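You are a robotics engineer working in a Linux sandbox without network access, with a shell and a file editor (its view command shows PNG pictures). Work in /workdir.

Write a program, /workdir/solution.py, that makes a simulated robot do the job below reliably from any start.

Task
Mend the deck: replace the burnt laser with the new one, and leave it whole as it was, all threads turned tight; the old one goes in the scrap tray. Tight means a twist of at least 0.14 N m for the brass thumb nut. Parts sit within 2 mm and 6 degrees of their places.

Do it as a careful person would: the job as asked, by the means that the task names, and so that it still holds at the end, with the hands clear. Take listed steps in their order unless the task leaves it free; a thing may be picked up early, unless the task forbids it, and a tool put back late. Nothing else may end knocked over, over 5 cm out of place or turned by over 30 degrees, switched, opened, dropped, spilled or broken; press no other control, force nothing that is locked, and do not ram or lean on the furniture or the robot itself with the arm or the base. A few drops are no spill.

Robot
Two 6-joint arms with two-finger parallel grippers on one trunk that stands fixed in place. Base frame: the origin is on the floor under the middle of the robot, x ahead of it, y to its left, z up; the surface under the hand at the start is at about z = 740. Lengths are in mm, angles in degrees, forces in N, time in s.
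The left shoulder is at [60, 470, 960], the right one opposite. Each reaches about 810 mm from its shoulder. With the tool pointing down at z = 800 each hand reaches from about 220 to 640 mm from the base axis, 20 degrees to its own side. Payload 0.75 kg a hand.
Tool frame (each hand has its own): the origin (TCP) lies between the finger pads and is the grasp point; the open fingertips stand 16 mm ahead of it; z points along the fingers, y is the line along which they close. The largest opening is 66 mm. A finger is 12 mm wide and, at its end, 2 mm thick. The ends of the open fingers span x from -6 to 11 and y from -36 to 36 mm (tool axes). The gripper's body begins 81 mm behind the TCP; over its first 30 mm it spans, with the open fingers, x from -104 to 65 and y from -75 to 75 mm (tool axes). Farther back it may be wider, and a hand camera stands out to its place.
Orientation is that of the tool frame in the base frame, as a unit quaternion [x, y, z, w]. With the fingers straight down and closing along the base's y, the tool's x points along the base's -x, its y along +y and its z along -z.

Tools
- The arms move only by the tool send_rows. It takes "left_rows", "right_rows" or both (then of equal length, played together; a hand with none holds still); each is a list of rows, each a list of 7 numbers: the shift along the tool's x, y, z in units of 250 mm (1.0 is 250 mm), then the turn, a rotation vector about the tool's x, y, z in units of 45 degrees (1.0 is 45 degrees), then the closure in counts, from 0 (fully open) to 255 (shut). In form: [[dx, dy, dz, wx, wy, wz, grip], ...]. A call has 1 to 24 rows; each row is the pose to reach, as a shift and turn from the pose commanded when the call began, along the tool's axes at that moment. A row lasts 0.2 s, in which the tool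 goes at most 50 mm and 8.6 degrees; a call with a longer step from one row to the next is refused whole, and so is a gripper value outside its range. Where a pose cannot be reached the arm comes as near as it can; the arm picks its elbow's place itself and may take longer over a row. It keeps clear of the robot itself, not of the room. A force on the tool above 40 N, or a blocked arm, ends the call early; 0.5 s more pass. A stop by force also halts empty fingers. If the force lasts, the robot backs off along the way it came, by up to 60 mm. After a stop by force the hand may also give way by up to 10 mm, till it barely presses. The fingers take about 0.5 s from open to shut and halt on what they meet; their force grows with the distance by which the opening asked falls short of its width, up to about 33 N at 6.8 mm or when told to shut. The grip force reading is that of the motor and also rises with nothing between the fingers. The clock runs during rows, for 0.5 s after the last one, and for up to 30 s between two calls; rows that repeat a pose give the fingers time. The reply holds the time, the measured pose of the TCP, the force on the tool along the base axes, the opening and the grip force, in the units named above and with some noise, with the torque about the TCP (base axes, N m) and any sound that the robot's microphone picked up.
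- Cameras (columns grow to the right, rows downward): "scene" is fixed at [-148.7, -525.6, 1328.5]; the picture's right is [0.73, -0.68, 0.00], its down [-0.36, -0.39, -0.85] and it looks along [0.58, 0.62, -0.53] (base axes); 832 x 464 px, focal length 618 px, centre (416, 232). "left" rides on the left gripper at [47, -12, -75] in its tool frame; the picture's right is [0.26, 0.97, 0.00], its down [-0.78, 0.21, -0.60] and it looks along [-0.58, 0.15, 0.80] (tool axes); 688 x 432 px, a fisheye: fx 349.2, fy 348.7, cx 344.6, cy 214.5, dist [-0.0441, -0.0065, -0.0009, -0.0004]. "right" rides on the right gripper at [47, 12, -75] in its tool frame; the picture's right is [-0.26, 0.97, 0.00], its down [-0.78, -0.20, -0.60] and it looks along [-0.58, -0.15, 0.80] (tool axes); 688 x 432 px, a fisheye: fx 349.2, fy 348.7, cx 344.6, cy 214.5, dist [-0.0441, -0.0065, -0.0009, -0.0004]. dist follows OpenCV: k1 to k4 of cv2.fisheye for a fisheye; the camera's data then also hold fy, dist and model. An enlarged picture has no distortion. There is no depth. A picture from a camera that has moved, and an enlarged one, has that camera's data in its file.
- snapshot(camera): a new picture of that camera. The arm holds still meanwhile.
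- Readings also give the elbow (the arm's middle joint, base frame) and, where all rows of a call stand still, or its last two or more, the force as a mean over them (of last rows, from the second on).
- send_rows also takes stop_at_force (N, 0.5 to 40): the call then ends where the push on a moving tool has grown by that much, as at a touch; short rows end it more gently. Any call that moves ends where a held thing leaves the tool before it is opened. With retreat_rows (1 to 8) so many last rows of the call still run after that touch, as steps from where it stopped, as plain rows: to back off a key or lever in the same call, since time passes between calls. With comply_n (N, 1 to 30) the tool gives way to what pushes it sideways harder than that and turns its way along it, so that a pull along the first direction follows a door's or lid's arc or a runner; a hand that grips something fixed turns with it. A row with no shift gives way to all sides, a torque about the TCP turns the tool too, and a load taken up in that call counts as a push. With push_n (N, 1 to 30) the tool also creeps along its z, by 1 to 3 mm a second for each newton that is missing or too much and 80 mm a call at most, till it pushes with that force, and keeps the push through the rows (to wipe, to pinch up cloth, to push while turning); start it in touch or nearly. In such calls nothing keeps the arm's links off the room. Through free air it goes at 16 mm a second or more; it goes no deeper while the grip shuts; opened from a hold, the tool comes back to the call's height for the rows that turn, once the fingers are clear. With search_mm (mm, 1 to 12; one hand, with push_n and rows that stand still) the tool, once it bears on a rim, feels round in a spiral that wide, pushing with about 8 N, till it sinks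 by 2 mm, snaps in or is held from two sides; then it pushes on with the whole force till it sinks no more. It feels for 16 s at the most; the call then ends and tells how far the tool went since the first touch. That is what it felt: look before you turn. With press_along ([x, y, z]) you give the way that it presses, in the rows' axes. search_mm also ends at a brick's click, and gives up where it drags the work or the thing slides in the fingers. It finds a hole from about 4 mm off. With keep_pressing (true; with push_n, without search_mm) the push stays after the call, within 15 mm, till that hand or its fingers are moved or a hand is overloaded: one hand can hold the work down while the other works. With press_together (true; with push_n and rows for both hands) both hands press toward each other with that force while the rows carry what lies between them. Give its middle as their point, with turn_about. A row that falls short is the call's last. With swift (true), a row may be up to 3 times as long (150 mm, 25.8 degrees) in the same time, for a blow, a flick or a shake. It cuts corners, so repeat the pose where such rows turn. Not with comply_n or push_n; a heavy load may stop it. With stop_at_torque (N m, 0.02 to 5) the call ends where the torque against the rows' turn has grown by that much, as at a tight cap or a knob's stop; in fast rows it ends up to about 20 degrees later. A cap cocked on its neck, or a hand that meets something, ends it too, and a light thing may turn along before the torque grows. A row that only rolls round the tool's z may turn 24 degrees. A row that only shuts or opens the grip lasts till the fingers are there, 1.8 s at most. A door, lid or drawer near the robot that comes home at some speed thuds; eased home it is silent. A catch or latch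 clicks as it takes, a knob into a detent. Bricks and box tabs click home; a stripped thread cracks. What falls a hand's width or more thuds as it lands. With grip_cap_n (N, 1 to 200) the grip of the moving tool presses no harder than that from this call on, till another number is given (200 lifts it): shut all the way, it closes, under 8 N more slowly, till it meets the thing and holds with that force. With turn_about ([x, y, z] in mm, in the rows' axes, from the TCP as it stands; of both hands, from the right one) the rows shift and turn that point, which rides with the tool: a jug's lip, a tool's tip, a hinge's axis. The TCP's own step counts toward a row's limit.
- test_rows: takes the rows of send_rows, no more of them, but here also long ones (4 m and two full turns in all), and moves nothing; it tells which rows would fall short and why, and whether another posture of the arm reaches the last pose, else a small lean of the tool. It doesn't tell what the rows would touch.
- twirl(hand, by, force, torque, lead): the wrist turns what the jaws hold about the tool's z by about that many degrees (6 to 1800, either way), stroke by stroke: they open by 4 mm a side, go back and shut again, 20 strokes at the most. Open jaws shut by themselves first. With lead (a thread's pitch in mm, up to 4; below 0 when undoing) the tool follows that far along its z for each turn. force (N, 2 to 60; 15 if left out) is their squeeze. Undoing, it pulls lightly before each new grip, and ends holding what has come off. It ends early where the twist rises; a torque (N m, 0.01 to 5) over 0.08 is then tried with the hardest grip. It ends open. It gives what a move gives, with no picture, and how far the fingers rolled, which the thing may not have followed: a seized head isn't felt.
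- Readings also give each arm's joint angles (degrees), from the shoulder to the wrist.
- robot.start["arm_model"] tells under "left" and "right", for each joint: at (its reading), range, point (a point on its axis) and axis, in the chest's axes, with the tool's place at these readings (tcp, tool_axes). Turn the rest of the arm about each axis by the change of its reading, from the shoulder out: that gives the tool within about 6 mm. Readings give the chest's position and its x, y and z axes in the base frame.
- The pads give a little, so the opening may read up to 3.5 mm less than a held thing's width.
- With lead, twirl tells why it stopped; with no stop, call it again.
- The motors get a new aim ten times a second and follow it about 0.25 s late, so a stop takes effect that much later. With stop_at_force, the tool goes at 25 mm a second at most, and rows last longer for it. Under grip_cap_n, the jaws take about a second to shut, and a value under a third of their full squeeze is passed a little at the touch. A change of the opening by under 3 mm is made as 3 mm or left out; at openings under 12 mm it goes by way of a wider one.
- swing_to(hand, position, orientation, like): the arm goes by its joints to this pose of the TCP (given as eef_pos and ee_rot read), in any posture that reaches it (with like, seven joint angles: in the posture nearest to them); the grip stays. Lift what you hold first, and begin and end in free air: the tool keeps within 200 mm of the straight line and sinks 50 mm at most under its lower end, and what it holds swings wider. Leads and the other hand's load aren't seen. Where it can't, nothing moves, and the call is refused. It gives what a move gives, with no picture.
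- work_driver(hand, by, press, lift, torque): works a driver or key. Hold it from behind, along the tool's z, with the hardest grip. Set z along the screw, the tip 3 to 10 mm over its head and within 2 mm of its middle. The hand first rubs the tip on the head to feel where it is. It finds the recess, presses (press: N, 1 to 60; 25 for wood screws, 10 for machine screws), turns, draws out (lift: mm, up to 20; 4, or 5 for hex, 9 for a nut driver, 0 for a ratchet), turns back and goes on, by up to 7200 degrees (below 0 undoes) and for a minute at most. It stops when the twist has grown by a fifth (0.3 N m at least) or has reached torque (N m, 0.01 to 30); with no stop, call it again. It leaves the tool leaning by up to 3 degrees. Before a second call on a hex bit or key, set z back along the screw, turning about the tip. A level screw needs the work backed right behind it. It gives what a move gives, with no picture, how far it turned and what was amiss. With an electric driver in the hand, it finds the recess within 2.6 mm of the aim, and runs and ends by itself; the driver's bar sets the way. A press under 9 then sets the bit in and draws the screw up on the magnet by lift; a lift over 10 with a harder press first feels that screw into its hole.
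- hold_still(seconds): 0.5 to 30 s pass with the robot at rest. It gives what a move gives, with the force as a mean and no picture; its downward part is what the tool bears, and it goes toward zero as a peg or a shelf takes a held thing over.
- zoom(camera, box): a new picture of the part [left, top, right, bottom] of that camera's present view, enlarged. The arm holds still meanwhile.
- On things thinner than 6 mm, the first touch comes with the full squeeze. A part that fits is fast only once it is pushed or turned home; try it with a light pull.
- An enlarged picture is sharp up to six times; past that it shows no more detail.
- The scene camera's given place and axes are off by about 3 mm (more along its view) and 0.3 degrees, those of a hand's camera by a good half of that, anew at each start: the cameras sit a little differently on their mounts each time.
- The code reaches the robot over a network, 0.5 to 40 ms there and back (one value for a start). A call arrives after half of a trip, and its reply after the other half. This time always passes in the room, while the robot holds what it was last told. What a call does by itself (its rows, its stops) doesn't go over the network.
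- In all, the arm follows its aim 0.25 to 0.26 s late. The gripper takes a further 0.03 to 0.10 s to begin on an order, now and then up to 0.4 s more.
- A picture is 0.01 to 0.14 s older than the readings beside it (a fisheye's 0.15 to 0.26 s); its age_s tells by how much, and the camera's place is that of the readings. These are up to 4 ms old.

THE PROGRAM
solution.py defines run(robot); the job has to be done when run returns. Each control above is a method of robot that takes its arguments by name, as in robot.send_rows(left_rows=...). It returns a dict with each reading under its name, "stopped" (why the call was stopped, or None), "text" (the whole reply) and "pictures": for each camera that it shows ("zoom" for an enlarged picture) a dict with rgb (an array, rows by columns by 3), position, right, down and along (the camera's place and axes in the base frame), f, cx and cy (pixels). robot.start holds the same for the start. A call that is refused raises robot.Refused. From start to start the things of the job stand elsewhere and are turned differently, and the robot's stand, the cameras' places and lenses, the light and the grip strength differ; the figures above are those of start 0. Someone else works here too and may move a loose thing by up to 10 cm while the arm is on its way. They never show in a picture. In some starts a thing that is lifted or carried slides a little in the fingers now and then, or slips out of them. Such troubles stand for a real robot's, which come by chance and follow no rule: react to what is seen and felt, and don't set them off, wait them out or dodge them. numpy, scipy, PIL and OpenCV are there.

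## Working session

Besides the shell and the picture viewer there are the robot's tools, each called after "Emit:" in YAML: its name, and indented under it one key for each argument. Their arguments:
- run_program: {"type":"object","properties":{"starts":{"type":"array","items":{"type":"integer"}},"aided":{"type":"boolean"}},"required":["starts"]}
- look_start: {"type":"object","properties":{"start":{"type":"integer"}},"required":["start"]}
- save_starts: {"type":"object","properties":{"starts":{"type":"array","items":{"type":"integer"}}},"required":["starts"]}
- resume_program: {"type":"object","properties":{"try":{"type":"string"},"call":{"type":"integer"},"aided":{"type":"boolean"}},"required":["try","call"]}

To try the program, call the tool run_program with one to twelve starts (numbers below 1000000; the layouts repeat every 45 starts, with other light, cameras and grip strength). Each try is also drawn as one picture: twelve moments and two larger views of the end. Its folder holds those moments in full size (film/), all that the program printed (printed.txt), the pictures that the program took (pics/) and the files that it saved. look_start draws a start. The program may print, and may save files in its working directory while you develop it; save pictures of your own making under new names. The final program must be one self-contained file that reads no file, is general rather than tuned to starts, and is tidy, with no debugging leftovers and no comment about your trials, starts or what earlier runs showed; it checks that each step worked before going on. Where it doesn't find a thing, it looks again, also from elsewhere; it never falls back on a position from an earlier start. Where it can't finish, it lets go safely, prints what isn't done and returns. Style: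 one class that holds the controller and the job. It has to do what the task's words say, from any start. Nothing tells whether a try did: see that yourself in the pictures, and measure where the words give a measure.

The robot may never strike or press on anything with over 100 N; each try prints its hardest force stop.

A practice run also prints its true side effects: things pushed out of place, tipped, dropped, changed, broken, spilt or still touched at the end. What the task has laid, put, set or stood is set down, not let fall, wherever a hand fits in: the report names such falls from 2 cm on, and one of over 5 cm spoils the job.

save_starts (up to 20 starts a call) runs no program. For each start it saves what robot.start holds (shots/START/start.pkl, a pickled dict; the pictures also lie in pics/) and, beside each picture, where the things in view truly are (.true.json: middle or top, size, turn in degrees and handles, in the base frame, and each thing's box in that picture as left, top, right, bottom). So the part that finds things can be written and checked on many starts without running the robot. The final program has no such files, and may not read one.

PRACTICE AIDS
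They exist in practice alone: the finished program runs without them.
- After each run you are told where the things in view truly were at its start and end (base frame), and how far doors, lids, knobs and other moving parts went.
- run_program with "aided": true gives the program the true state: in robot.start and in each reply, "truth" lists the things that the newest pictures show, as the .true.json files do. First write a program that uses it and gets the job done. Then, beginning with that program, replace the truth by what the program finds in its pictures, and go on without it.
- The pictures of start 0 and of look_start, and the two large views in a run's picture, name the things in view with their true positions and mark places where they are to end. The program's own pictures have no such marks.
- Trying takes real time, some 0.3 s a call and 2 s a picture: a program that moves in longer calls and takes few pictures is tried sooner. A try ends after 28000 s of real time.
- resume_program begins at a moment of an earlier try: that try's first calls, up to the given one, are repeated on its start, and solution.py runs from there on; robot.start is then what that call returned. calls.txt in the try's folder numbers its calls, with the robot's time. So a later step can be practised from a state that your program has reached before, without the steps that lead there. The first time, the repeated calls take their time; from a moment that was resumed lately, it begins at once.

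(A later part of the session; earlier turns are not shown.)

```bash
cd /workdir && sed -n 1,480p dev/job.py
```

```text
"""Replaces the burnt laser of a drive deck. Poses are 4 x 4 matrices; lengths are in mm, angles in degrees."""
from functools import partial
from types import SimpleNamespace

import cv2
import numpy as np
from numpy.linalg import inv, norm
from scipy.spatial.transform import Rotation

HANDS = ("left", "right")
SIDE = {"left": 1, "right": -1}
DOWN = np.diag([-1.0, 1.0, -1.0])
MAT = 748.0  # height of the mat's top
CELL = 3.0  # size of a cell of the mat's map
CARRY = 100.0  # height over the mat at which the TCP clears all that lies on it
REACH = 597.0  # greatest distance of the wrist from the shoulder at which the arm is worked
ROLL = 168.0  # greatest angle of the last wrist joint
TWIST = 0.21  # N m beyond the wrist's friction to which the nuts are tightened

# Contrasts across an edge, as weights of the picture's features (warmth, greenness, lightness).
WARM, GREEN, LIGHT, RED = (1, 0, 0), (-.3, .95, 0), (0, 0, 1), (.7, -.7, 0)
DARK, PALE, ANY = (.5, 0, -.85), (.7, 0, .7), (0, 0, 0)
NEAR, FAR = 1, -1


# ---- geometry

def turn(axis, degrees):
    return Rotation.from_rotvec(np.asarray(axis, float) * degrees, degrees=True).as_matrix()


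def yaw(degrees):
    return turn((0, 0, 1), degrees)


def pitch(degrees):
    return turn((0, 1, 0), degrees)


def frame(position=(0, 0, 0), rotation=np.eye(3)):
    pose = np.eye(4)
    pose[:3, :3], pose[:3, 3] = rotation, position
    return pose


def apply(pose, points):
    return np.asarray(points, float) @ pose[:3, :3].T + pose[:3, 3]


def rotvec(rotation):
    return Rotation.from_matrix(rotation).as_rotvec(degrees=True)


def heading(pose):
    return np.degrees(np.arctan2(-pose[0, 1], pose[1, 1]))


def flat(pose):
    """The pose laid level on the mat."""
    return frame((*pose[:2, 3], MAT), yaw(heading(pose)))


def blend(a, b, share):
    return frame(a[:3, 3] + share * (b[:3, 3] - a[:3, 3]), a[:3, :3] @ turn(rotvec(a[:3, :3].T @ b[:3, :3]), share))


def raised(pose, height):
    return frame((0, 0, height)) @ pose


def over(pose, height):
    return raised(pose, MAT + height - pose[2, 3])


def grid(reach, step):
    xs, ys = (np.arange(-(r // step), r // step + 1) * step for r in np.broadcast_to(reach, 2))
    return np.stack(np.meshgrid(xs, ys, [0], indexing="ij"), -1)[:, :, 0]


def corners(half, top, bottom=0.0):
    return np.array([(x * half[0], y * half[1], z) for x in (-1, 1) for y in (-1, 1) for z in (bottom, top)], float)


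# ---- edge models: a row holds a place, its tangent, its outward normal, its contrast and the side it shows from

def line(a, b, outward, contrast, step, facing=0):
    a, b = np.array(a, float), np.array(b, float)
    count = max(2, int(norm(b - a) / step))
    points = a + (b - a) * ((np.arange(count) + .5) / count)[:, None]
    return np.hstack([points, np.tile(np.r_[(b - a) / norm(b - a), outward, contrast, facing], (count, 1))])


def box(x0, x1, y0, y1, z, contrast, step, cut=0.0, facing=0):
    return np.vstack([line((x0, y0 + cut, z), (x0, y1 - cut, z), (-1, 0, 0), contrast, step, facing),
                      line((x1, y0 + cut, z), (x1, y1 - cut, z), (1, 0, 0), contrast, step, facing),
                      line((x0 + cut, y0, z), (x1 - cut, y0, z), (0, -1, 0), contrast, step, facing),
                      line((x0 + cut, y1, z), (x1 - cut, y1, z), (0, 1, 0), contrast, step, facing)])


def ring(x, y, z, radius, contrast, count=24, facing=0):
    angle = np.arange(count) * 2 * np.pi / count
    outward = np.c_[np.cos(angle), np.sin(angle), 0 * angle]
    tangent = np.c_[-outward[:, 1], outward[:, 0], 0 * angle]
    return np.hstack([outward * radius + [x, y, z], tangent, outward, np.tile(np.r_[contrast, facing], (count, 1))])


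def less(contrast):
    return tuple(-c for c in contrast)


def finger_edges(opening):
    edges = []
    for side in (-1, 1):
        y = side * (opening / 2 - .14)
        near, far, outer = np.array([[8.47, y, 14.67], [-1.28, y, 14.67], [8.47, y + side * 2.41, 14.67]])
        back, flank = np.array([-.35, side * .1, -1]), np.array([.2, side * .43, -1])
        edges += [line(near, far, (0, -side, 0), DARK, .6), line(far + back, far + 16 * back, (0, -side, 0), DARK, .8),
                  line(outer + flank, outer + 12 * flank, (1, 0, 1), DARK, .6)]
    return np.vstack(edges)


def laser_edges(stripes, step):
    edges = [box(11, 15.5, -17, 17, 17, stripes, step, .5), box(-15.5, -11, -17, 17, 17, stripes, step, .5),
             box(-7, 7, -18, -4, 17, WARM, step, .5), box(-10, 10, 1, 17, 17, less(LIGHT), step, .5)]
    lens = ring(0, 9, 17.3, 4.5, (-.9, 0, .4), int(max(8, 24 / step)))
    return np.vstack(edges + [lens] * (stripes == GREEN))


def clip_edges(step):
    spans = ((-27, -19, 0, NEAR), (-14, 14, 10.7, NEAR), (19, 27, 0, NEAR), (-27, 27, 13, FAR))
    sides = [line((x0, y, z), (x1, y, z), (0, np.sign(y), 0), WARM, step, facing)
             for y in (-7, 7) for x0, x1, z, facing in spans]
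    ends = [line((x, -5.5, z), (x, 5.5, z), (np.sign(x), 0, 0), WARM, step / 3, facing)
            for x in (-29, 29) for z, facing in ((0, NEAR), (13, FAR))]
    return np.vstack(sides + ends)


def bridge_edges(step):
    return np.vstack([box(-10, 10, -44, -4, 11, WARM, step), ring(0, 32, 16.5, 7, less(LIGHT), int(36 / step)),
                      box(-17, 17, -82, 82, 11, PALE, 2 * step, 2, FAR)])


def tray_edges(step):
    return np.vstack([box(-40, 40, -50, 50, z, RED, step, 7, facing) for z, facing in ((0, NEAR), (22, FAR))])


def part(name, edges, rough, step, half, top, doubt, grip=None, seat=(0, 0, 0), entry=7, side=90, round=False):
    """A thing of the job, in its own frame: the origin lies in the middle of its underside.

    edges and rough: its fine and coarse models; step: the pace of a search for it; doubt: how far a fit may shift
    and turn it; grip: the TCP's place on it; seat: its place in the deck; entry: the height at which it enters
    there; side: the turn of the tool that grips it.
    """
    return SimpleNamespace(**locals(), pose=None, seated=True, turned=0.0)


def nut(name, y):
    edges = np.vstack([ring(0, 0, 13.4, 10.4, PALE, 72, FAR), ring(0, 0, 14, 2.85, ANY, 30),
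                       ring(0, 0, 14, 9.8, ANY, 48, NEAR), ring(0, 0, 13.4, 10.4, ANY, 48, NEAR)])
    return part(name, edges, ring(0, 0, 13.4, 10.4, WARM), 1.5, (11, 11), 14, (3, 3, 3, .5, .5, .01),
                (0, 0, 19.5), (0, y, 53), 9, -90 * np.sign(y), True)


def laser(name, stripes):
    return part(name, laser_edges(stripes, 1), laser_edges(stripes, 4), 1.8, (16, 19), 17, (4, 4, 4, 5, 5, 5),
                (2.5, 1, 25.5), (0, -26, 20))


DECK_HALF = (73, 86)
FEET = [(56 * a, 72 * b) for a in (-1, 1) for b in (-1, 1)]
OUTLINE = np.vstack([box(-73, 73, -86, 86, 22, WARM, 8)] + [ring(x, y, 19, 8, less(WARM), 6) for x, y in FEET])
CHASSIS = np.vstack([box(-73, 73, -86, 86, 22, PALE, 3), box(-71, 71, -84, 84, 22, less(LIGHT), 3)]
                    + [ring(x, y, 21.2, 4, PALE) for x, y in FEET])
DECK = np.vstack([CHASSIS, box(-39, 39, -50, -2, 27, LIGHT, 1.5, 2, FAR)])
HOUSING = np.array([(x, y, -81) for x in (-104, 65) for y in (-75, 75)], float)
BENCH = frame((450, -20, MAT))
CELLS = apply(BENCH, grid((258, 480), CELL))


# ---- pictures

def shown(model, pose):
    """The edges of a model that show to a camera; pose: of the model in the camera's frame."""
    towards = inv(pose)[:3, 3] - model[:, :3]
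    return model[model[:, 12] * (towards * model[:, 6:9]).sum(1) >= 0]


def features(rgb, blur):
    red, green, blue = cv2.split(cv2.GaussianBlur(rgb.astype(np.float32), (0, 0), blur))
    level = (red + green + blue) / 3 + 25
    return cv2.merge([(red - blue) / level, (1.4 * green - .7 * (red + blue)) / level, .8 * np.log(level)])


def sample(image, pixels):
    rows = pixels.reshape(-1, pixels.shape[-2], 2).astype(np.float32)
    parts = [cv2.remap(image, rows[k:k + 30000], None, cv2.INTER_LINEAR, borderMode=cv2.BORDER_REPLICATE)
             for k in range(0, len(rows), 30000)]
    return np.concatenate(parts).reshape(pixels.shape[:-1] + image.shape[2:])


def prepare(picture, pose=None):
    if pose is None:
        pose = frame(picture["position"], np.array([picture["right"], picture["down"], picture["along"]]).T)
    hidden = np.pad(np.zeros(np.array(picture["rgb"].shape[:2]) - 6, np.uint8), 3, constant_values=1)
    return dict(picture, pose=pose, smooth=features(picture["rgb"], .8), hidden=hidden)


def project(view, points):
    centre = np.array([view["cx"] - .5, view["cy"] - .5], points.dtype)
    return points[..., :2] / np.maximum(points[..., 2:], 1) * float(view["f"]) + centre


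def without(view, hulls):
    """The view with these convex bodies, given in the base frame, masked out."""
    hidden = view["hidden"].copy()
    for hull in hulls:
        pixels = project(view, apply(inv(view["pose"]), hull))
        cv2.fillConvexPoly(hidden, cv2.convexHull(np.clip(pixels, -3e4, 3e4).astype(np.int32)), 1)
    return dict(view, hidden=hidden)


def warmth(view, points):
    """The warmth of colour at these points of the base frame, and whether they show."""
    local = apply(inv(view["pose"]), points)
    pixels = project(view, local)
    return sample(view["smooth"], pixels)[..., 0], (sample(view["hidden"], pixels) == 0) & (local[..., 2] > 20)


def match_edges(view, model, pose, spread):
    """For each edge point, the picture's best edge within about spread pixels across it."""
    points = apply(pose, model[:, :3])
    pixels = project(view, points)
    along = project(view, points + .1 * model[:, 3:6] @ pose[:3, :3].T) - pixels
    outward = project(view, points + .1 * model[:, 6:9] @ pose[:3, :3].T) - pixels
    normal = np.c_[-along[:, 1], along[:, 0]] / (norm(along, axis=1, keepdims=True) + 1e-9)
    normal *= np.sign((outward * normal).sum(1))[:, None]
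    seen = (points[:, 2] > 20) & (sample(view["hidden"], pixels) == 0)
    reach = int(2.5 * spread + 3)
    steps = np.arange(-reach, reach + 1.0)
    profile = sample(view["smooth"], pixels[:, None] + steps[:, None] * normal[:, None])
    fall, contrast = (profile[:, :-2] - profile[:, 2:]) / 2, model[:, None, 9:12]
    fall = np.where(contrast.any(2), (fall * contrast).sum(2), .7 * norm(fall, axis=2))
    before, peak, after = fall[:, :-2], fall[:, 1:-1], fall[:, 2:]
    strength = np.where((peak >= before) & (peak > after) & (peak > .012), peak, 0)
    shift = steps[2:-2] + np.clip(.5 * (before - after) / np.minimum(before - 2 * peak + after, -1e-6), -.5, .5)
    quality = strength / (strength + .04) * np.exp(-.5 * (shift / spread) ** 2)
    best = np.arange(len(model)), quality.argmax(1)
    return points, normal, shift[best], quality[best] * seen, seen


def fit(view, model, guess, slack, doubt):
    """Refines a model's pose in the base frame and scores it.

    slack: how many pixels it may be off; doubt: the spread of its shift and turn, in its own axes.
    """
    pose = inv(view["pose"]) @ guess
    centre, model = model[:, :3].mean(0), shown(model, pose)
    stiffness = np.diag(1 / np.r_[doubt[:3], np.radians(doubt[3:])] ** 2)
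    total = np.zeros(6)
    for spread in [*np.geomspace(slack, 1.2, 2 + int(2.5 * np.log(slack))), 1.2]:
        points, normal, shift, quality, _ = match_edges(view, model, pose, spread)
        depth = np.maximum(points[:, 2:], 1)
        pull = np.c_[normal, -(normal * points[:, :2]).sum(1, keepdims=True) / depth] * view["f"] / depth @ pose[:3, :3]
        slope = np.hstack([pull, np.cross(model[:, :3] - centre, pull)])
        change = np.zeros(6)
        for _ in range(3):
            weight = quality / (1 + ((shift - slope @ change) / (.5 * spread)) ** 2) / 8
            change = np.linalg.solve(slope.T @ (slope * weight[:, None]) + stiffness,
                                     slope.T @ (weight * shift) - stiffness @ total)
        total += change
        rotation = Rotation.from_rotvec(change[3:]).as_matrix()
        pose = pose @ frame(change[:3] + centre - rotation @ centre, rotation)
    *_, quality, seen = match_edges(view, model, pose, 1.5)
    return view["pose"] @ pose, quality.sum() / max(seen.sum(), .3 * len(model))


def search(view, model, guess, shifts, swing, step, count=4):
    """The likeliest poses of a model among these shifts of guess, turned by up to swing in its own plane."""
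    pose, shifts = inv(view["pose"]) @ guess, shifts.reshape(-1, 3)
    scale = view["f"] / np.median(norm(apply(pose, shifts), axis=1))
    image = features(view["rgb"], max(.8, .35 * step * scale))
    clear = (1 - view["hidden"]).astype(np.float32)
    moved = (shifts @ pose[:3, :3].T).astype(np.float32)[:, None]
    pace = np.degrees(step / norm(model[:, :2], axis=1).max())
    angles = np.arange(-(swing // pace), swing // pace + 1) * pace
    scores = []
    for angle in angles:
        turned = pose @ frame(rotation=yaw(angle))
        edges = shown(model, pose @ frame(shifts.mean(0), yaw(angle)))
        inner, outer = (project(view, moved + apply(turned, edges[:, :3] + side * edges[:, 6:9]).astype(np.float32))
                        for side in (-.8 * step, .8 * step))
        contrast = ((sample(image, inner) - sample(image, outer)) * edges[:, 9:12].astype(np.float32)).sum(2)
        seen = sample(clear, inner) * sample(clear, outer)
        scores.append((np.clip(contrast / .3, -1, 1) * seen).sum(1) / (seen.sum(1) + .25 * len(edges)))
    scores, found = np.array(scores), []
    for _ in range(count):
        a, s = np.unravel_index(scores.argmax(), scores.shape)
        if scores[a, s] > 0:
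            found.append(guess @ frame(shifts[s], yaw(angles[a])))
        scores[np.ix_(np.abs(angles - angles[a]) < 2.5 * pace, norm(shifts - shifts[s], axis=1) < 2.5 * step)] = 0
    return found


def best_fit(view, model, guesses, step, doubt):
    """The best of the fits from these guesses, each off by up to about step, with its score."""
    fits = [fit(view, model, guess, max(3.0, .7 * step * view["f"] / norm((guess - view["pose"])[:3, 3])), doubt)
            for guess in guesses]
    return max(fits, key=lambda result: result[1], default=(None, 0.0))


# ---- the mat's map

def cover(cells, outline, value):
    """Sets the cells within the convex hull of these points."""
    index = (outline[:, 1::-1] - CELLS[0, 0, 1::-1]) / CELL
    cv2.fillConvexPoly(cells, cv2.convexHull(np.round(index).astype(np.int32)), value)


def footprint(thing, rotation):
    """The cells that a part and the open fingers round it cover, as a kernel."""
    local = grid(max(thing.half) + 20, CELL) @ rotation
    x, y = np.abs(local[..., 0]), np.abs(local[..., 1])
    return ((x <= thing.half[0]) & (y <= thing.half[1]) | (x <= thing.half[0] + 12) & (y <= 9)).astype(np.uint8)


class Repair:
    """The arms' controller and the job. A step that goes wrong raises RuntimeError and is taken up again."""

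    def __init__(self, robot):
        self.robot, self.state, self.rested = robot, robot.start, True
        self.shoulder = {hand: np.array([60, 470 * SIDE[hand], 960.0]) for hand in HANDS}
        self.mount = {hand: self.camera_mount(hand) for hand in HANDS}
        self.mount_score = {hand: 0.0 for hand in HANDS}
        self.aim = {hand: None for hand in HANDS}
        self.grip = {hand: 0.0 for hand in HANDS}
        # How far each joint rests from its aim after turning up (first row) and down (second row).
        self.play = {hand: np.array([[-.05, .3, -.3, -.25, -.25, -.15], [.15, 3, .4, .25, .35, .2]]) for hand in HANDS}
        # The joints' true angles less their readings: at the last sighting of the deck, and on the whole.
        self.offset = {hand: np.zeros(6) for hand in HANDS}
        self.bias = np.zeros((2, 6))
        self.doubt = np.diag(np.r_[6, 6, .5, [1.5, 1.5, 2, 3, 3, 2.5] * 2] ** 2)
        self.sighted, self.parked = set(), set()
        self.held = {hand: None for hand in HANDS}
        self.hold = {hand: None for hand in HANDS}
        self.deck, self.lost_deck, self.drawn = None, False, np.zeros(3)
        self.bare = np.zeros(CELLS.shape[:2], np.uint8)
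        self.blue, self.leaflet = None, None
        self.nuts = [nut("right nut", -70), nut("left nut", 70)]
        self.bridge = part("bridge", bridge_edges(1.5), bridge_edges(4), 2.5, (17, 82), 16.5, (4, 4, 4, 3, 3, 3),
                           (2.5, 2, 18), (0, 0, 42), 12)
        self.clip = part("clip", clip_edges(1), clip_edges(4), 2, (29, 7), 13, (3, 3, 3, 1.5, 1.5, 4),
                         (2.5, 0, 19), (0, -36, 27))
        self.burnt, self.new = laser("burnt laser", RED), laser("new laser", GREEN)
        self.tray = part("scrap tray", tray_edges(2), tray_edges(6), 4, (40, 50), 22, (8, 8, 2, .3, .3, 8))
        self.new.seated = self.tray.seated = False
        self.things = [*self.nuts, self.bridge, self.clip, self.burnt, self.new, self.tray]

    # ---- kinematics

    @staticmethod
    def camera_mount(hand):
        side = SIDE[hand]
        axes = [[.2577 * side, .9662, 0], [-.7755, .2068 * side, -.5965], [-.5768, .1526 * side, .8025]]
        return frame((47.1, -12.5 * side, -75.9), Rotation.from_matrix(np.transpose(axes)).as_matrix())

    def forward(self, hand, q):
        rotation = yaw(q[0])
        point = self.shoulder[hand] + rotation @ pitch(q[1]) @ [60, 0, 300]
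        rotation = rotation @ pitch(q[1] + q[2])
        point = point + 300 * rotation[:, 2]
        rotation = rotation @ yaw(q[3]) @ pitch(q[4]) @ yaw(q[5])
        return frame(point + 199.7 * rotation[:, 2], rotation)

    def wrist(self, hand, pose):
        return pose[:3, 3] - 199.7 * pose[:3, 2] - self.shoulder[hand]

    def inverse(self, hand, pose):
        upper, fore, crank = np.hypot(300, 60), 300.0, np.arctan2(60, 300)
        x, y, z = self.wrist(hand, pose)
        bend = np.arccos(np.clip((x * x + y * y + z * z - upper ** 2 - fore ** 2) / (2 * upper * fore), -1, 1))
        lift = np.arctan2(np.hypot(x, y), z) - np.arctan2(fore * np.sin(bend), upper + fore * np.cos(bend))
        q = np.degrees([np.arctan2(y, x), lift - crank, bend + crank])
        rest = (yaw(q[0]) @ pitch(q[1] + q[2])).T @ pose[:3, :3]
        return np.r_[q, np.degrees([np.arctan2(rest[1, 2], rest[0, 2]), np.arccos(rest[2, 2]),
                                    np.arctan2(rest[2, 1], -rest[2, 0])])]

    def reading(self, hand):
        return frame(self.state[hand + "_eef_pos"], Rotation.from_quat(self.state[hand + "_ee_rot"]).as_matrix())

    def joints(self, hand):
        return self.inverse(hand, self.reading(hand))

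    def tool(self, hand):
        """Where the tool truly is."""
        return self.forward(hand, self.joints(hand) + self.offset[hand])

    def width(self, hand):
        return self.state[hand + "_gripper_width"]

    def jacobian(self, hand, q, point):
        pose = self.forward(hand, q)
        moved = [self.forward(hand, q + nudge) for nudge in np.eye(6) * .01]
        return np.transpose([np.r_[apply(m, point) - apply(pose, point), rotvec(m[:3, :3] @ pose[:3, :3].T)]
                             for m in moved]) / .01

    def miss(self, hand, goal, point=(0, 0, 10)):
        tool = self.tool(hand)
        return np.r_[apply(goal, point) - apply(tool, point), rotvec(goal[:3, :3] @ tool[:3, :3].T)]

    def radius(self, hand, points):
        return norm(points[..., :2] - self.shoulder[hand][:2], axis=-1)

    def nearest(self, pose):
        return min(HANDS, key=lambda hand: self.radius(hand, pose[:3, 3]))

    def leaflet_gap(self, points):
        """How far these points keep from the leaflet, which leans back from behind the mat."""
        return np.min(self.leaflet + .5 * (points[:, 2] - MAT) - points[:, 0])

    def feasible(self, hand, pose):
        return (norm(self.wrist(hand, pose)) < REACH and self.leaflet_gap(apply(pose, HOUSING)) > 3
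                and abs(self.inverse(hand, pose)[5]) < ROLL - 3)

    def leaned(self, hand, pose):
        """The pose tipped back as far as the reach and the leaflet ask, with that angle."""
        x, y = (pose[:2, 3] - self.shoulder[hand][:2]) / self.radius(hand, pose[:3, 3])
        for lean in range(0, 25, 2):
            tipped = frame(pose[:3, 3], turn((y, -x, 0), lean) @ pose[:3, :3])
            if self.feasible(hand, tipped):
                return tipped, lean
        return None, np.inf

    # ---- motion

    def call(self, name, **arguments):
        self.state = getattr(self.robot, name)(**arguments)
        self.rested = name == "hold_still"
        if self.state["stopped"]:
            self.aim = dict.fromkeys(HANDS)
        for hand, thing in self.held.items():
            if thing is not None and (self.width(hand) < 2 * thing.half[0] - 6):
                self.lose(hand)
        if self.state["stopped"] and "stop_at_torque" not in arguments:
            raise RuntimeError(self.state["stopped"])

    def rest(self):
        if not self.rested:
            self.call("hold_still", seconds=.5)

    def aimed(self, hand):
        """The joints' present aim; where a stop has left it unknown, it is set anew to where the arm is."""
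        if self.aim[hand] is None:
            q = self.joints(hand) - self.play[hand].mean(0)
            q[2] = max(q[2], 17)
            pose = self.forward(hand, q)
            self.call("swing_to", hand=hand, position=pose[:3, 3].tolist(), like=self.state[hand + "_joint angles"],
                      orientation=Rotation.from_matrix(pose[:3, :3]).as_quat().tolist())
            self.aim[hand] = q
        return self.aim[hand]

    def rows(self, hand, steps, aim, opening=None, **options):
        """Plays steps of shift and turn that lead to this aim, then sets the jaws."""
        rows = [[*np.divide(step[:3], 250), *np.divide(step[3:], 45), self.grip[hand]] for step in steps]
        if opening is not None:
            self.grip[hand] = 255 * float(np.clip(1 - opening / 66, 0, 1))
            rows.append((rows[-1][:6] if rows else [0] * 6) + [self.grip[hand]])
        self.aim[hand] = None
        self.parked.discard(hand)
        self.call("send_rows", **{hand + "_rows": np.array(rows).tolist()}, **options)
        if not self.state["stopped"]:
            self.aim[hand] = aim

    def send(self, hand, aims, opening=None):
        """Takes the joints through these aims."""
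        path = [self.aimed(hand)]
        for q in aims:
            last, q = path[-1], np.r_[q[:2], max(q[2], 15), q[3:]]
            step = inv(self.forward(hand, last)) @ self.forward(hand, q)
            count = int(max(norm(step[:3, 3]) / 42, norm(rotvec(step[:3, :3])) / 7.8, abs(q - last).max() / 20)) + 1
            path += [last + (q - last) * k / count for k in range(1, count + 1)]
```

```bash
cd /workdir && sed -n 480,850p dev/job.py
```

```text
            path += [last + (q - last) * k / count for k in range(1, count + 1)]
        for first in range(1, len(path), 23):
            origin, batch = inv(self.forward(hand, path[first - 1])), path[first:first + 23]
            steps = [origin @ self.forward(hand, q) for q in batch]
            self.rows(hand, [np.r_[step[:3, 3], rotvec(step[:3, :3])] for step in steps], batch[-1],
                      opening if first + 23 >= len(path) else None)

    def roll(self, hand, angle, pace=23.9, **options):
        """Turns the last wrist joint alone to this angle."""
        aim = self.aimed(hand)
        change = angle - aim[5]
        count = min(int(abs(change) / pace) + 1, 24)
        steps = [(0, 0, 0, 0, 0, change * k / count) for k in range(1, count + 1)]
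        self.rows(hand, steps, np.r_[aim[:5], angle], **options)

    def lead(self, hand, wanted, change, least):
        """The aim that brings each joint to its wanted angle despite its friction."""
        low, high = self.play[hand]
        idle = np.clip(wanted - self.aimed(hand), low + .3 * (high - low), high - .3 * (high - low))
        return wanted - np.where(change > least, low, np.where(change < -least, high, idle))

    def glide(self, hand, goal, step=25.0, ease=False):
        """Moves in a straight line; ease takes the strain off the shoulder at the end, lest it creep on."""
        self.aimed(hand)
        first, last = self.joints(hand), self.inverse(hand, goal) - self.offset[hand]
        last[5] = np.clip(last[5], -ROLL - 3, ROLL + 3)
        start, end = (self.forward(hand, np.r_[q[:5], 0]) for q in (first, last))
        count = int(max(norm(end[:3, 3] - start[:3, 3]) / step, norm((last - first)[3:]) / 7.5)) + 1
        aims, before = [], first
        for share in np.arange(1, count + 1) / count:
            q = self.inverse(hand, blend(start, end, share))
            q[5] = first[5] + share * (last[5] - first[5])
            aims.append(self.lead(hand, q, q - before, .15 / count))
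            before = q
        if ease:
            aims += [aims[-1], np.r_[aims[-1][0], last[1] - self.play[hand][:, 1].mean(), aims[-1][2:]]]
        self.send(hand, aims)

    def settle(self, hand, goal, across, height, angle, point=(0, 0, 10), tries=8):
        """Corrects the pose to these tolerances, sparing the joints that move in jerks, and learns their play."""
        scale = 1 / np.array([across, across, height, angle, angle, angle])
        extra = np.zeros(6)
        for _ in range(tries):
            miss = self.miss(hand, goal, point) * scale
            if max(norm(miss[:2]), abs(miss[2]), norm(miss[3:])) <= 1:
                break
            q = self.joints(hand)
            slope = self.jacobian(hand, q + self.offset[hand], point) * scale[:, None]
            choices = []
            for pattern in range(16):
                free = np.array([1, 1] + [pattern >> k & 1 for k in range(4)], bool)
                change, used = np.zeros(6), slope[:, free]
                change[free] = np.linalg.solve(used.T @ used + .02 * np.eye(free.sum()), used.T @ miss)
                jerks = np.where(free, np.maximum(.38 - np.abs(change), .12), 0) * [0, 0, 1, 1, 1, 1]
                choices.append((norm(miss - slope @ change) ** 2 + norm(slope * jerks) ** 2, change))
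            change = min(choices, key=lambda choice: choice[0])[1]
            moving = np.abs(change) > [.02, .04, .01, .01, .01, .01]
            way = np.sign(change) * moving
            extra = np.where(extra * way > 0, extra, 0)
            aim = self.lead(hand, q + change * moving, way, .5) + extra
            self.send(hand, [aim])
            moved = self.joints(hand) - q
            stuck = moving & (moved * way < .4 * np.abs(change))
            extra = np.where(stuck, extra + way * [.06, .3, .12, .12, .12, .1], 0)
            for j in np.flatnonzero(moving & ~stuck & (np.abs(moved) > .08)):
                edge = self.play[hand][int(way[j] < 0)]
                edge[j] += (.6 if j < 2 else .15) * (q[j] + moved[j] - aim[j] - edge[j])
        self.trace("settle", _, self.miss(hand, goal, point))

    def jaws(self, hand, opening, press=None):
        """Sets the jaws with the arm at ease, or with the shoulder aimed press degrees lower than it can hold."""
        q = self.joints(hand)
        aim = self.lead(hand, q, np.zeros(6), 1)
        if press is not None:
            aim[1] = q[1] - self.play[hand][0, 1] + press
        self.send(hand, [aim], opening)

    def rise(self, hand, height=CARRY):
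        tool = self.tool(hand)
        if tool[2, 3] < MAT + height - 8:
            self.glide(hand, over(tool, height), 15)

    def park(self, hand):
        if hand not in self.parked:
            self.rise(hand)
            self.glide(hand, frame((330, 400 * SIDE[hand], MAT + 240), DOWN), 40)
            self.parked.add(hand)

    def travel(self, hand, goal, height=CARRY):
        """Takes the hand over the goal, clear of the other hand, of the leaflet and of all that lies on the mat."""
        self.park(HANDS[1 - HANDS.index(hand)])
        if self.leaflet is not None:
            ends = np.array([over(pose, height)[:3, 3] for pose in (goal, self.tool(hand))])
            height += min(max(0, -2 * self.leaflet_gap(ends + [135, 0, 81])), 70)
        self.rise(hand, min(height, CARRY + 70))
        self.glide(hand, over(goal, height), 35)

    def vantage(self, hand, pose, height):
        """A pose within reach from which the hand's camera looks down on a place."""
        away = pose[:2, 3] - self.shoulder[hand][:2]
        limit = np.sqrt((REACH - 25) ** 2 - (height - 12) ** 2)
        spot = self.shoulder[hand][:2] + away * min(1, limit / norm(away))
        return frame((*spot, MAT + height), yaw(np.degrees(np.arctan2(away[1], away[0]))) @ DOWN)

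    # ---- seeing

    def zoom(self, hand, points=None, margin=10):
        """An enlarged picture of these points of the base frame, or the widest one; the fingers are masked."""
        self.rest()
        tool, low, high = self.tool(hand), np.array([100, 0]), np.array([590, 432])
        if points is not None:
            lens, local = self.robot.start["pictures"][hand], apply(inv(tool @ self.mount[hand]), points)
            radius = np.maximum(norm(local[:, :2], axis=1), 1e-6)
            angle = np.minimum(np.arctan2(radius, local[:, 2]), .85)
            angle = angle * (1 + sum(k * angle ** (2 * i + 2) for i, k in enumerate(lens["dist"])))
            pixels = local[:, :2] * (angle / radius)[:, None] * [lens["f"], lens["fy"]] + [lens["cx"], lens["cy"]]
            low = np.clip(pixels.min(0) - margin, low, high - 90)
            high = np.clip(pixels.max(0) + margin, low + 80, high)
        reply = self.robot.zoom(camera=hand, box=[int(v) for v in (*low, *high)])
        view = prepare(reply["pictures"]["zoom"], tool @ self.mount[hand])
        finger = np.array([(9.5, -.7, 15.5), (-2.3, -.7, 15.5), (9.5, 3, 15.5), (20, -.7, -40), (-22, -.7, -40),
                           (20, 28, -40), (-22, 28, -40), (22, -.7, -68), (-22, -.7, -68), (22, 34, -68)])
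        finger[:, 1] += self.width(hand) / 2
        return dict(without(view, [apply(tool, finger * [1, side, 1]) for side in (-1, 1)]), whole=view["hidden"])

    def calibrate(self, hand):
        """Finds where the camera sits from the fingertips in its picture."""
        if self.mount_score[hand] < .72:
            self.rest()
            tool, edges = self.tool(hand), finger_edges(self.width(hand))
            view = self.zoom(hand, apply(tool, edges[:, :3]), 14)
            pose, score = fit(dict(view, hidden=view["whole"]), edges, tool, 25, (4, 4, 4, .01, .01, .01))
            self.trace("calibrate", hand, score, (inv(pose) @ view["pose"] - self.mount[hand])[:3, 3])
            if score > max(self.mount_score[hand], .55):
                self.mount[hand], self.mount_score[hand] = inv(pose) @ view["pose"], score

    def holder(self, thing):
        return next((hand for hand in HANDS if self.held[hand] is thing), None)

    def seat(self, thing):
        return self.deck @ frame(thing.seat)

    def place(self, thing):
        hand = self.holder(thing)
        if hand is not None:
            return self.tool(hand) @ self.hold[hand]
        return self.seat(thing) if thing.seated else thing.pose

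    def hulls(self, things, margin=1):
        return [apply(self.place(thing), corners(np.add(thing.half, margin), thing.top))
                for thing in things if self.place(thing) is not None]

    def learn(self, hand, seen):
        """Shares a sighting (the tool in the deck's frame) between the deck's place and the joints' offsets."""
        def offsets(deck):
            return (self.inverse(hand, deck @ seen) - self.joints(hand) + 180) % 360 - 180

        def nudged(step):
            return frame((*step[:2], 0)) @ self.deck @ frame(rotation=yaw(step[2]))

        index, implied = HANDS.index(hand), self.tool(hand) @ inv(seen)
        moved = inv(self.deck) @ implied
        if hand in self.sighted and (norm(moved[:2, 3]) > 14 or abs(heading(moved)) > 4):
            self.relocate(implied)
        slope = np.zeros((6, 15))
        slope[:, :3] = np.transpose([(offsets(self.deck) - offsets(nudged(step))) / .1 for step in np.eye(3) * .1])
        slope[:, 3 + 6 * index:9 + 6 * index] = np.eye(6)
        self.doubt += np.diag(np.r_[.4, .4, .15, np.full(12, .02)] ** 2)
        noise = np.diag(np.array([.1, .25, .45, .35, .35, .35]) ** 2)
        gain = self.doubt @ slope.T @ inv(slope @ self.doubt @ slope.T + noise)
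        change = gain @ (offsets(self.deck) - self.bias[index])
        self.doubt -= gain @ slope @ self.doubt
        self.deck = nudged(change[:3])
        self.bias += change[3:].reshape(2, 6)
        self.offset[hand] = offsets(self.deck)
        self.sighted.add(hand)

    def relocate(self, pose, doubt=(4, 4, 1.5)):
        self.deck = flat(pose)
        self.doubt[:3], self.doubt[:, :3] = 0, 0
        self.doubt[:3, :3] = np.diag(np.square(doubt))

    def see_deck(self, hand):
        """Fits the deck in a picture and learns from it where the hand truly is; tells how high the deck seemed."""
        self.rest()
        looks = [(8, 3, 4, (5, 5, 5, 1, 1, 2), .45)] * (hand in self.sighted) + [(115, 30, 5, (10, 10, 10, 4, 4, 4), .5)]
        for reach, swing, step, doubt, least in looks:
            view = self.zoom(hand, apply(self.deck, corners(DECK_HALF, 22, 22)), 8 + reach / 2)
            view = without(view, self.hulls([thing for thing in self.things if thing is self.held[hand]
                                             or thing is self.bridge and thing.seated]))
            guesses = search(view, OUTLINE, self.deck, grid(reach, step), swing, step) + [self.deck]
            pose, score = best_fit(view, DECK, guesses, step + 3, doubt)
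            self.trace("deck", hand, reach, score, (inv(self.deck) @ pose)[:3, 3], rotvec((inv(self.deck) @ pose)[:3, :3]))
            if score > least:
                lifted = apply(pose, apply(inv(self.deck), self.tool(hand)[:3, 3]))[2] - self.tool(hand)[2, 3]
                self.learn(hand, inv(pose) @ self.tool(hand))
                return lifted
        self.lost_deck = True
        raise RuntimeError("the deck is not where it was")

    def see(self, hand, thing, reach=8, swing=8):
        """Looks for a thing near where it should be; gives its pose or None."""
        self.rest()
        guess = self.place(thing)
        view = self.zoom(hand, apply(guess, corners(np.add(thing.half, reach), thing.top)), 8)
        if thing is self.held[hand]:
            view["hidden"] = view["whole"]
        elif self.held[hand] is not None:
            view = without(view, self.hulls([self.held[hand]]))
        guesses = search(view, thing.rough, guess, grid(reach, thing.step), swing * (not thing.round), thing.step)
        pose, score = best_fit(view, thing.edges, guesses + [guess], thing.step, thing.doubt)
        self.trace("see", thing.name, score, (inv(guess) @ pose)[:3, 3], rotvec((inv(guess) @ pose)[:3, :3]))
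        if score < .45:
            return None
        thing.pose = pose
        if thing is self.held[hand]:
            self.hold[hand] = inv(self.tool(hand)) @ pose
        return pose

    def overview(self, hand):
        """A wide picture, with the known things masked; notes where the mat is bare."""
        view = without(self.zoom(hand), self.hulls(self.things, 3) + [apply(self.deck, corners(np.add(DECK_HALF, 3), 32))])
        warm, shows = warmth(view, CELLS)
        shows &= norm(CELLS - view["pose"][:3, 3], axis=2) < 2.2 * (view["pose"][2, 3] - MAT)
        if shows.sum() > 1000:
            self.blue = min(np.percentile(warm[shows], 8) + .15, -.12)
            self.bare[shows] = warm[shows] < self.blue
        return view

    def scan(self, view, thing):
        """Searches a wide picture for a thing that lies anywhere on the mat."""
        mat = np.zeros_like(self.bare)
        cover(mat, CELLS[cv2.erode(self.bare, np.ones((5, 5))) > 0], 1)
        shifts = grid((258, 480), thing.step)
        points = apply(BENCH, shifts)
        warm, shows = warmth(view, points + [0, 0, thing.top])
        on_mat = sample(cv2.dilate(mat, np.ones((7, 7))), (points[..., 1::-1] - CELLS[0, 0, 1::-1]) / CELL) > 0
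        shifts = shifts[shows & on_mat & (warm > self.blue)]
        if len(shifts) == 0:
            return None
        guesses = search(view, thing.rough, BENCH, shifts, 180 * (not thing.round), thing.step, 8)
        pose, score = best_fit(view, thing.edges, guesses, thing.step, thing.doubt)
        self.trace("scan", thing.name, len(shifts), score, pose[:3, 3] if score else 0, heading(pose) if score else 0)
        return pose if score > .5 else None

    def find_deck(self):
        """Finds the deck with the scene camera or, failing that, with the hands' cameras."""
        def views():
            if self.deck is None:
                yield prepare(self.robot.start["pictures"]["scene"]), (6, 6, .01, .01, .01, 4), (6, 6, .5)
            for hand in HANDS:
                self.park(hand)
            yield prepare(self.robot.snapshot(camera="scene")["pictures"]["scene"]), (6, 6, .01, .01, .01, 4), (6, 6, .5)
            for hand in HANDS:
                for x, y in ((350, 120), (380, 10)):
                    self.travel(hand, frame((x, y * SIDE[hand], 0), yaw(-50 * SIDE[hand]) @ DOWN), 210)
                    yield self.zoom(hand), (10, 10, 10, 4, 4, 4), (15, 15, 3)

        for view, doubt, spread in views():
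            guesses = search(view, OUTLINE, BENCH, grid((200, 260), 6), 45, 6)
            pose, score = best_fit(view, CHASSIS, guesses, 8, doubt)
            self.trace("find deck", score, pose[:3, 3], heading(pose))
            if score > .47:
                self.relocate(pose, spread)
                self.lost_deck = False
                return
        raise RuntimeError("the deck is not to be seen")

    def lookouts(self):
        """Poses from which, taken together, the hands see all of the mat."""
        for x, y, side in ((-20, 280, 90), (-60, 120, 90), (-110, 200, 0), (20, 170, 180)):
            for hand in HANDS:
                pose = frame(self.deck[:3, 3] + [x, y * SIDE[hand], 0])
                yield hand, frame(self.vantage(hand, pose, 200)[:3, 3], yaw(-side * SIDE[hand]) @ DOWN)

    def find(self, thing):
        """Looks for a thing that is not where it was: from where the hands are, then from elsewhere."""
        thing.pose, thing.seated = None, False
        here = [(hand, self.vantage(hand, self.tool(hand), 200)) for hand in HANDS if hand not in self.parked]
        for hand, pose in here + list(self.lookouts()):
            self.travel(hand, pose, 200)
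            thing.pose = self.scan(self.overview(hand), thing)
            if thing.pose is not None:
                return
        raise RuntimeError(f"the {thing.name} is not to be seen")

    # ---- handling

    def lose(self, hand):
        thing = self.held[hand]
        self.held[hand], thing.pose = None, None
        raise RuntimeError(f"the {thing.name} slipped from the {hand} hand")

    def grasp(self, thing, flip=0):
        """The tool's pose in the frame of a part that it grips."""
        along, y, z = thing.grip
        return frame((0, y, z), yaw(thing.side + flip) @ DOWN) @ frame((-along, 0, 0))

    def choose_grasp(self, thing, wanted):
        """The hand and the grasp with which to take a loose part; the wanted hand's usual grasp if it can be had."""
        choices = []
        for hand in HANDS:
            for flip in (0, 180):
                pose, lean = self.leaned(hand, thing.pose @ self.grasp(thing, flip))
                if pose is not None and self.held[hand] is None:
                    choices.append((lean + 3 * (hand != wanted) + 2 * bool(flip), hand, inv(thing.pose) @ pose))
        if not choices:
            raise RuntimeError(f"the {thing.name} is out of reach")
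        return min(choices, key=lambda choice: choice[0])[1:]

    def sight(self, hand, thing, reach):
        """Makes sure of a thing's place from where the hand is."""
        if thing.seated:
            self.see_deck(hand)
        elif self.see(hand, thing, reach, 1.5 * reach) is None:
            thing.pose = None
            raise RuntimeError(f"the {thing.name} is not where it was")

    def straddle(self, hand, thing, grasp):
        """Brings the open fingers down round a part."""
        self.grip[hand] = 255 * max(0, 1 - (2 * thing.half[0] + 11) / 66)
        self.travel(hand, self.place(thing) @ grasp)
        self.sight(hand, thing, 14)
        self.glide(hand, raised(self.place(thing) @ grasp, thing.top - thing.grip[2] + 22), 12)
        self.sight(hand, thing, 8)
        goal = self.place(thing) @ grasp
        self.glide(hand, raised(goal, 1), 5, ease=True)
        self.settle(hand, goal, 1, 1.2, 1.2, tries=4)
        if norm(self.miss(hand, goal)[:3]) > 3.5:
            raise RuntimeError(f"the fingers did not get round the {thing.name}")

    def clasp(self, hand, thing, press=None):
        self.jaws(hand, 0, press)
        self.trace("clasp", thing.name, self.width(hand))
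        if not -4 < self.width(hand) - 2 * thing.half[0] < 1.5:
            raise RuntimeError(f"the fingers missed the {thing.name}")

    def lift(self, hand, thing):
        """Lifts the part that the fingers have closed on and sees how it sits in them."""
        self.hold[hand] = inv(self.tool(hand)) @ self.place(thing)
        self.held[hand], thing.seated = thing, False
        self.glide(hand, raised(self.tool(hand), thing.entry + 7), 4)
        self.see(hand, thing)

    def pick(self, thing, wanted):
        if thing.seated:
            hand, grasp = wanted, self.grasp(thing)
        else:
            if thing.pose is None:
                self.find(thing)
            hand, grasp = self.choose_grasp(thing, wanted)
        self.straddle(hand, thing, grasp)
        self.clasp(hand, thing)
        self.lift(hand, thing)
        return hand

    def let_go(self, hand, thing):
        """Opens the fingers and draws them up off a part."""
        thing.pose, self.held[hand] = self.place(thing), None
        self.jaws(hand, 2 * thing.half[0] + 8)
        self.glide(hand, raised(self.tool(hand), 22), 6)

    def put(self, hand, goal):
        """Sets the held part down with the tool at goal."""
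        thing = self.held[hand]
        self.glide(hand, raised(goal, 10), 15)
        self.glide(hand, raised(goal, -2.5), 4)
        self.trace("put", thing.name, self.miss(hand, goal))
        if self.miss(hand, goal)[2] < -5:
            raise RuntimeError(f"something lies under the {thing.name}")
        self.let_go(hand, thing)
```

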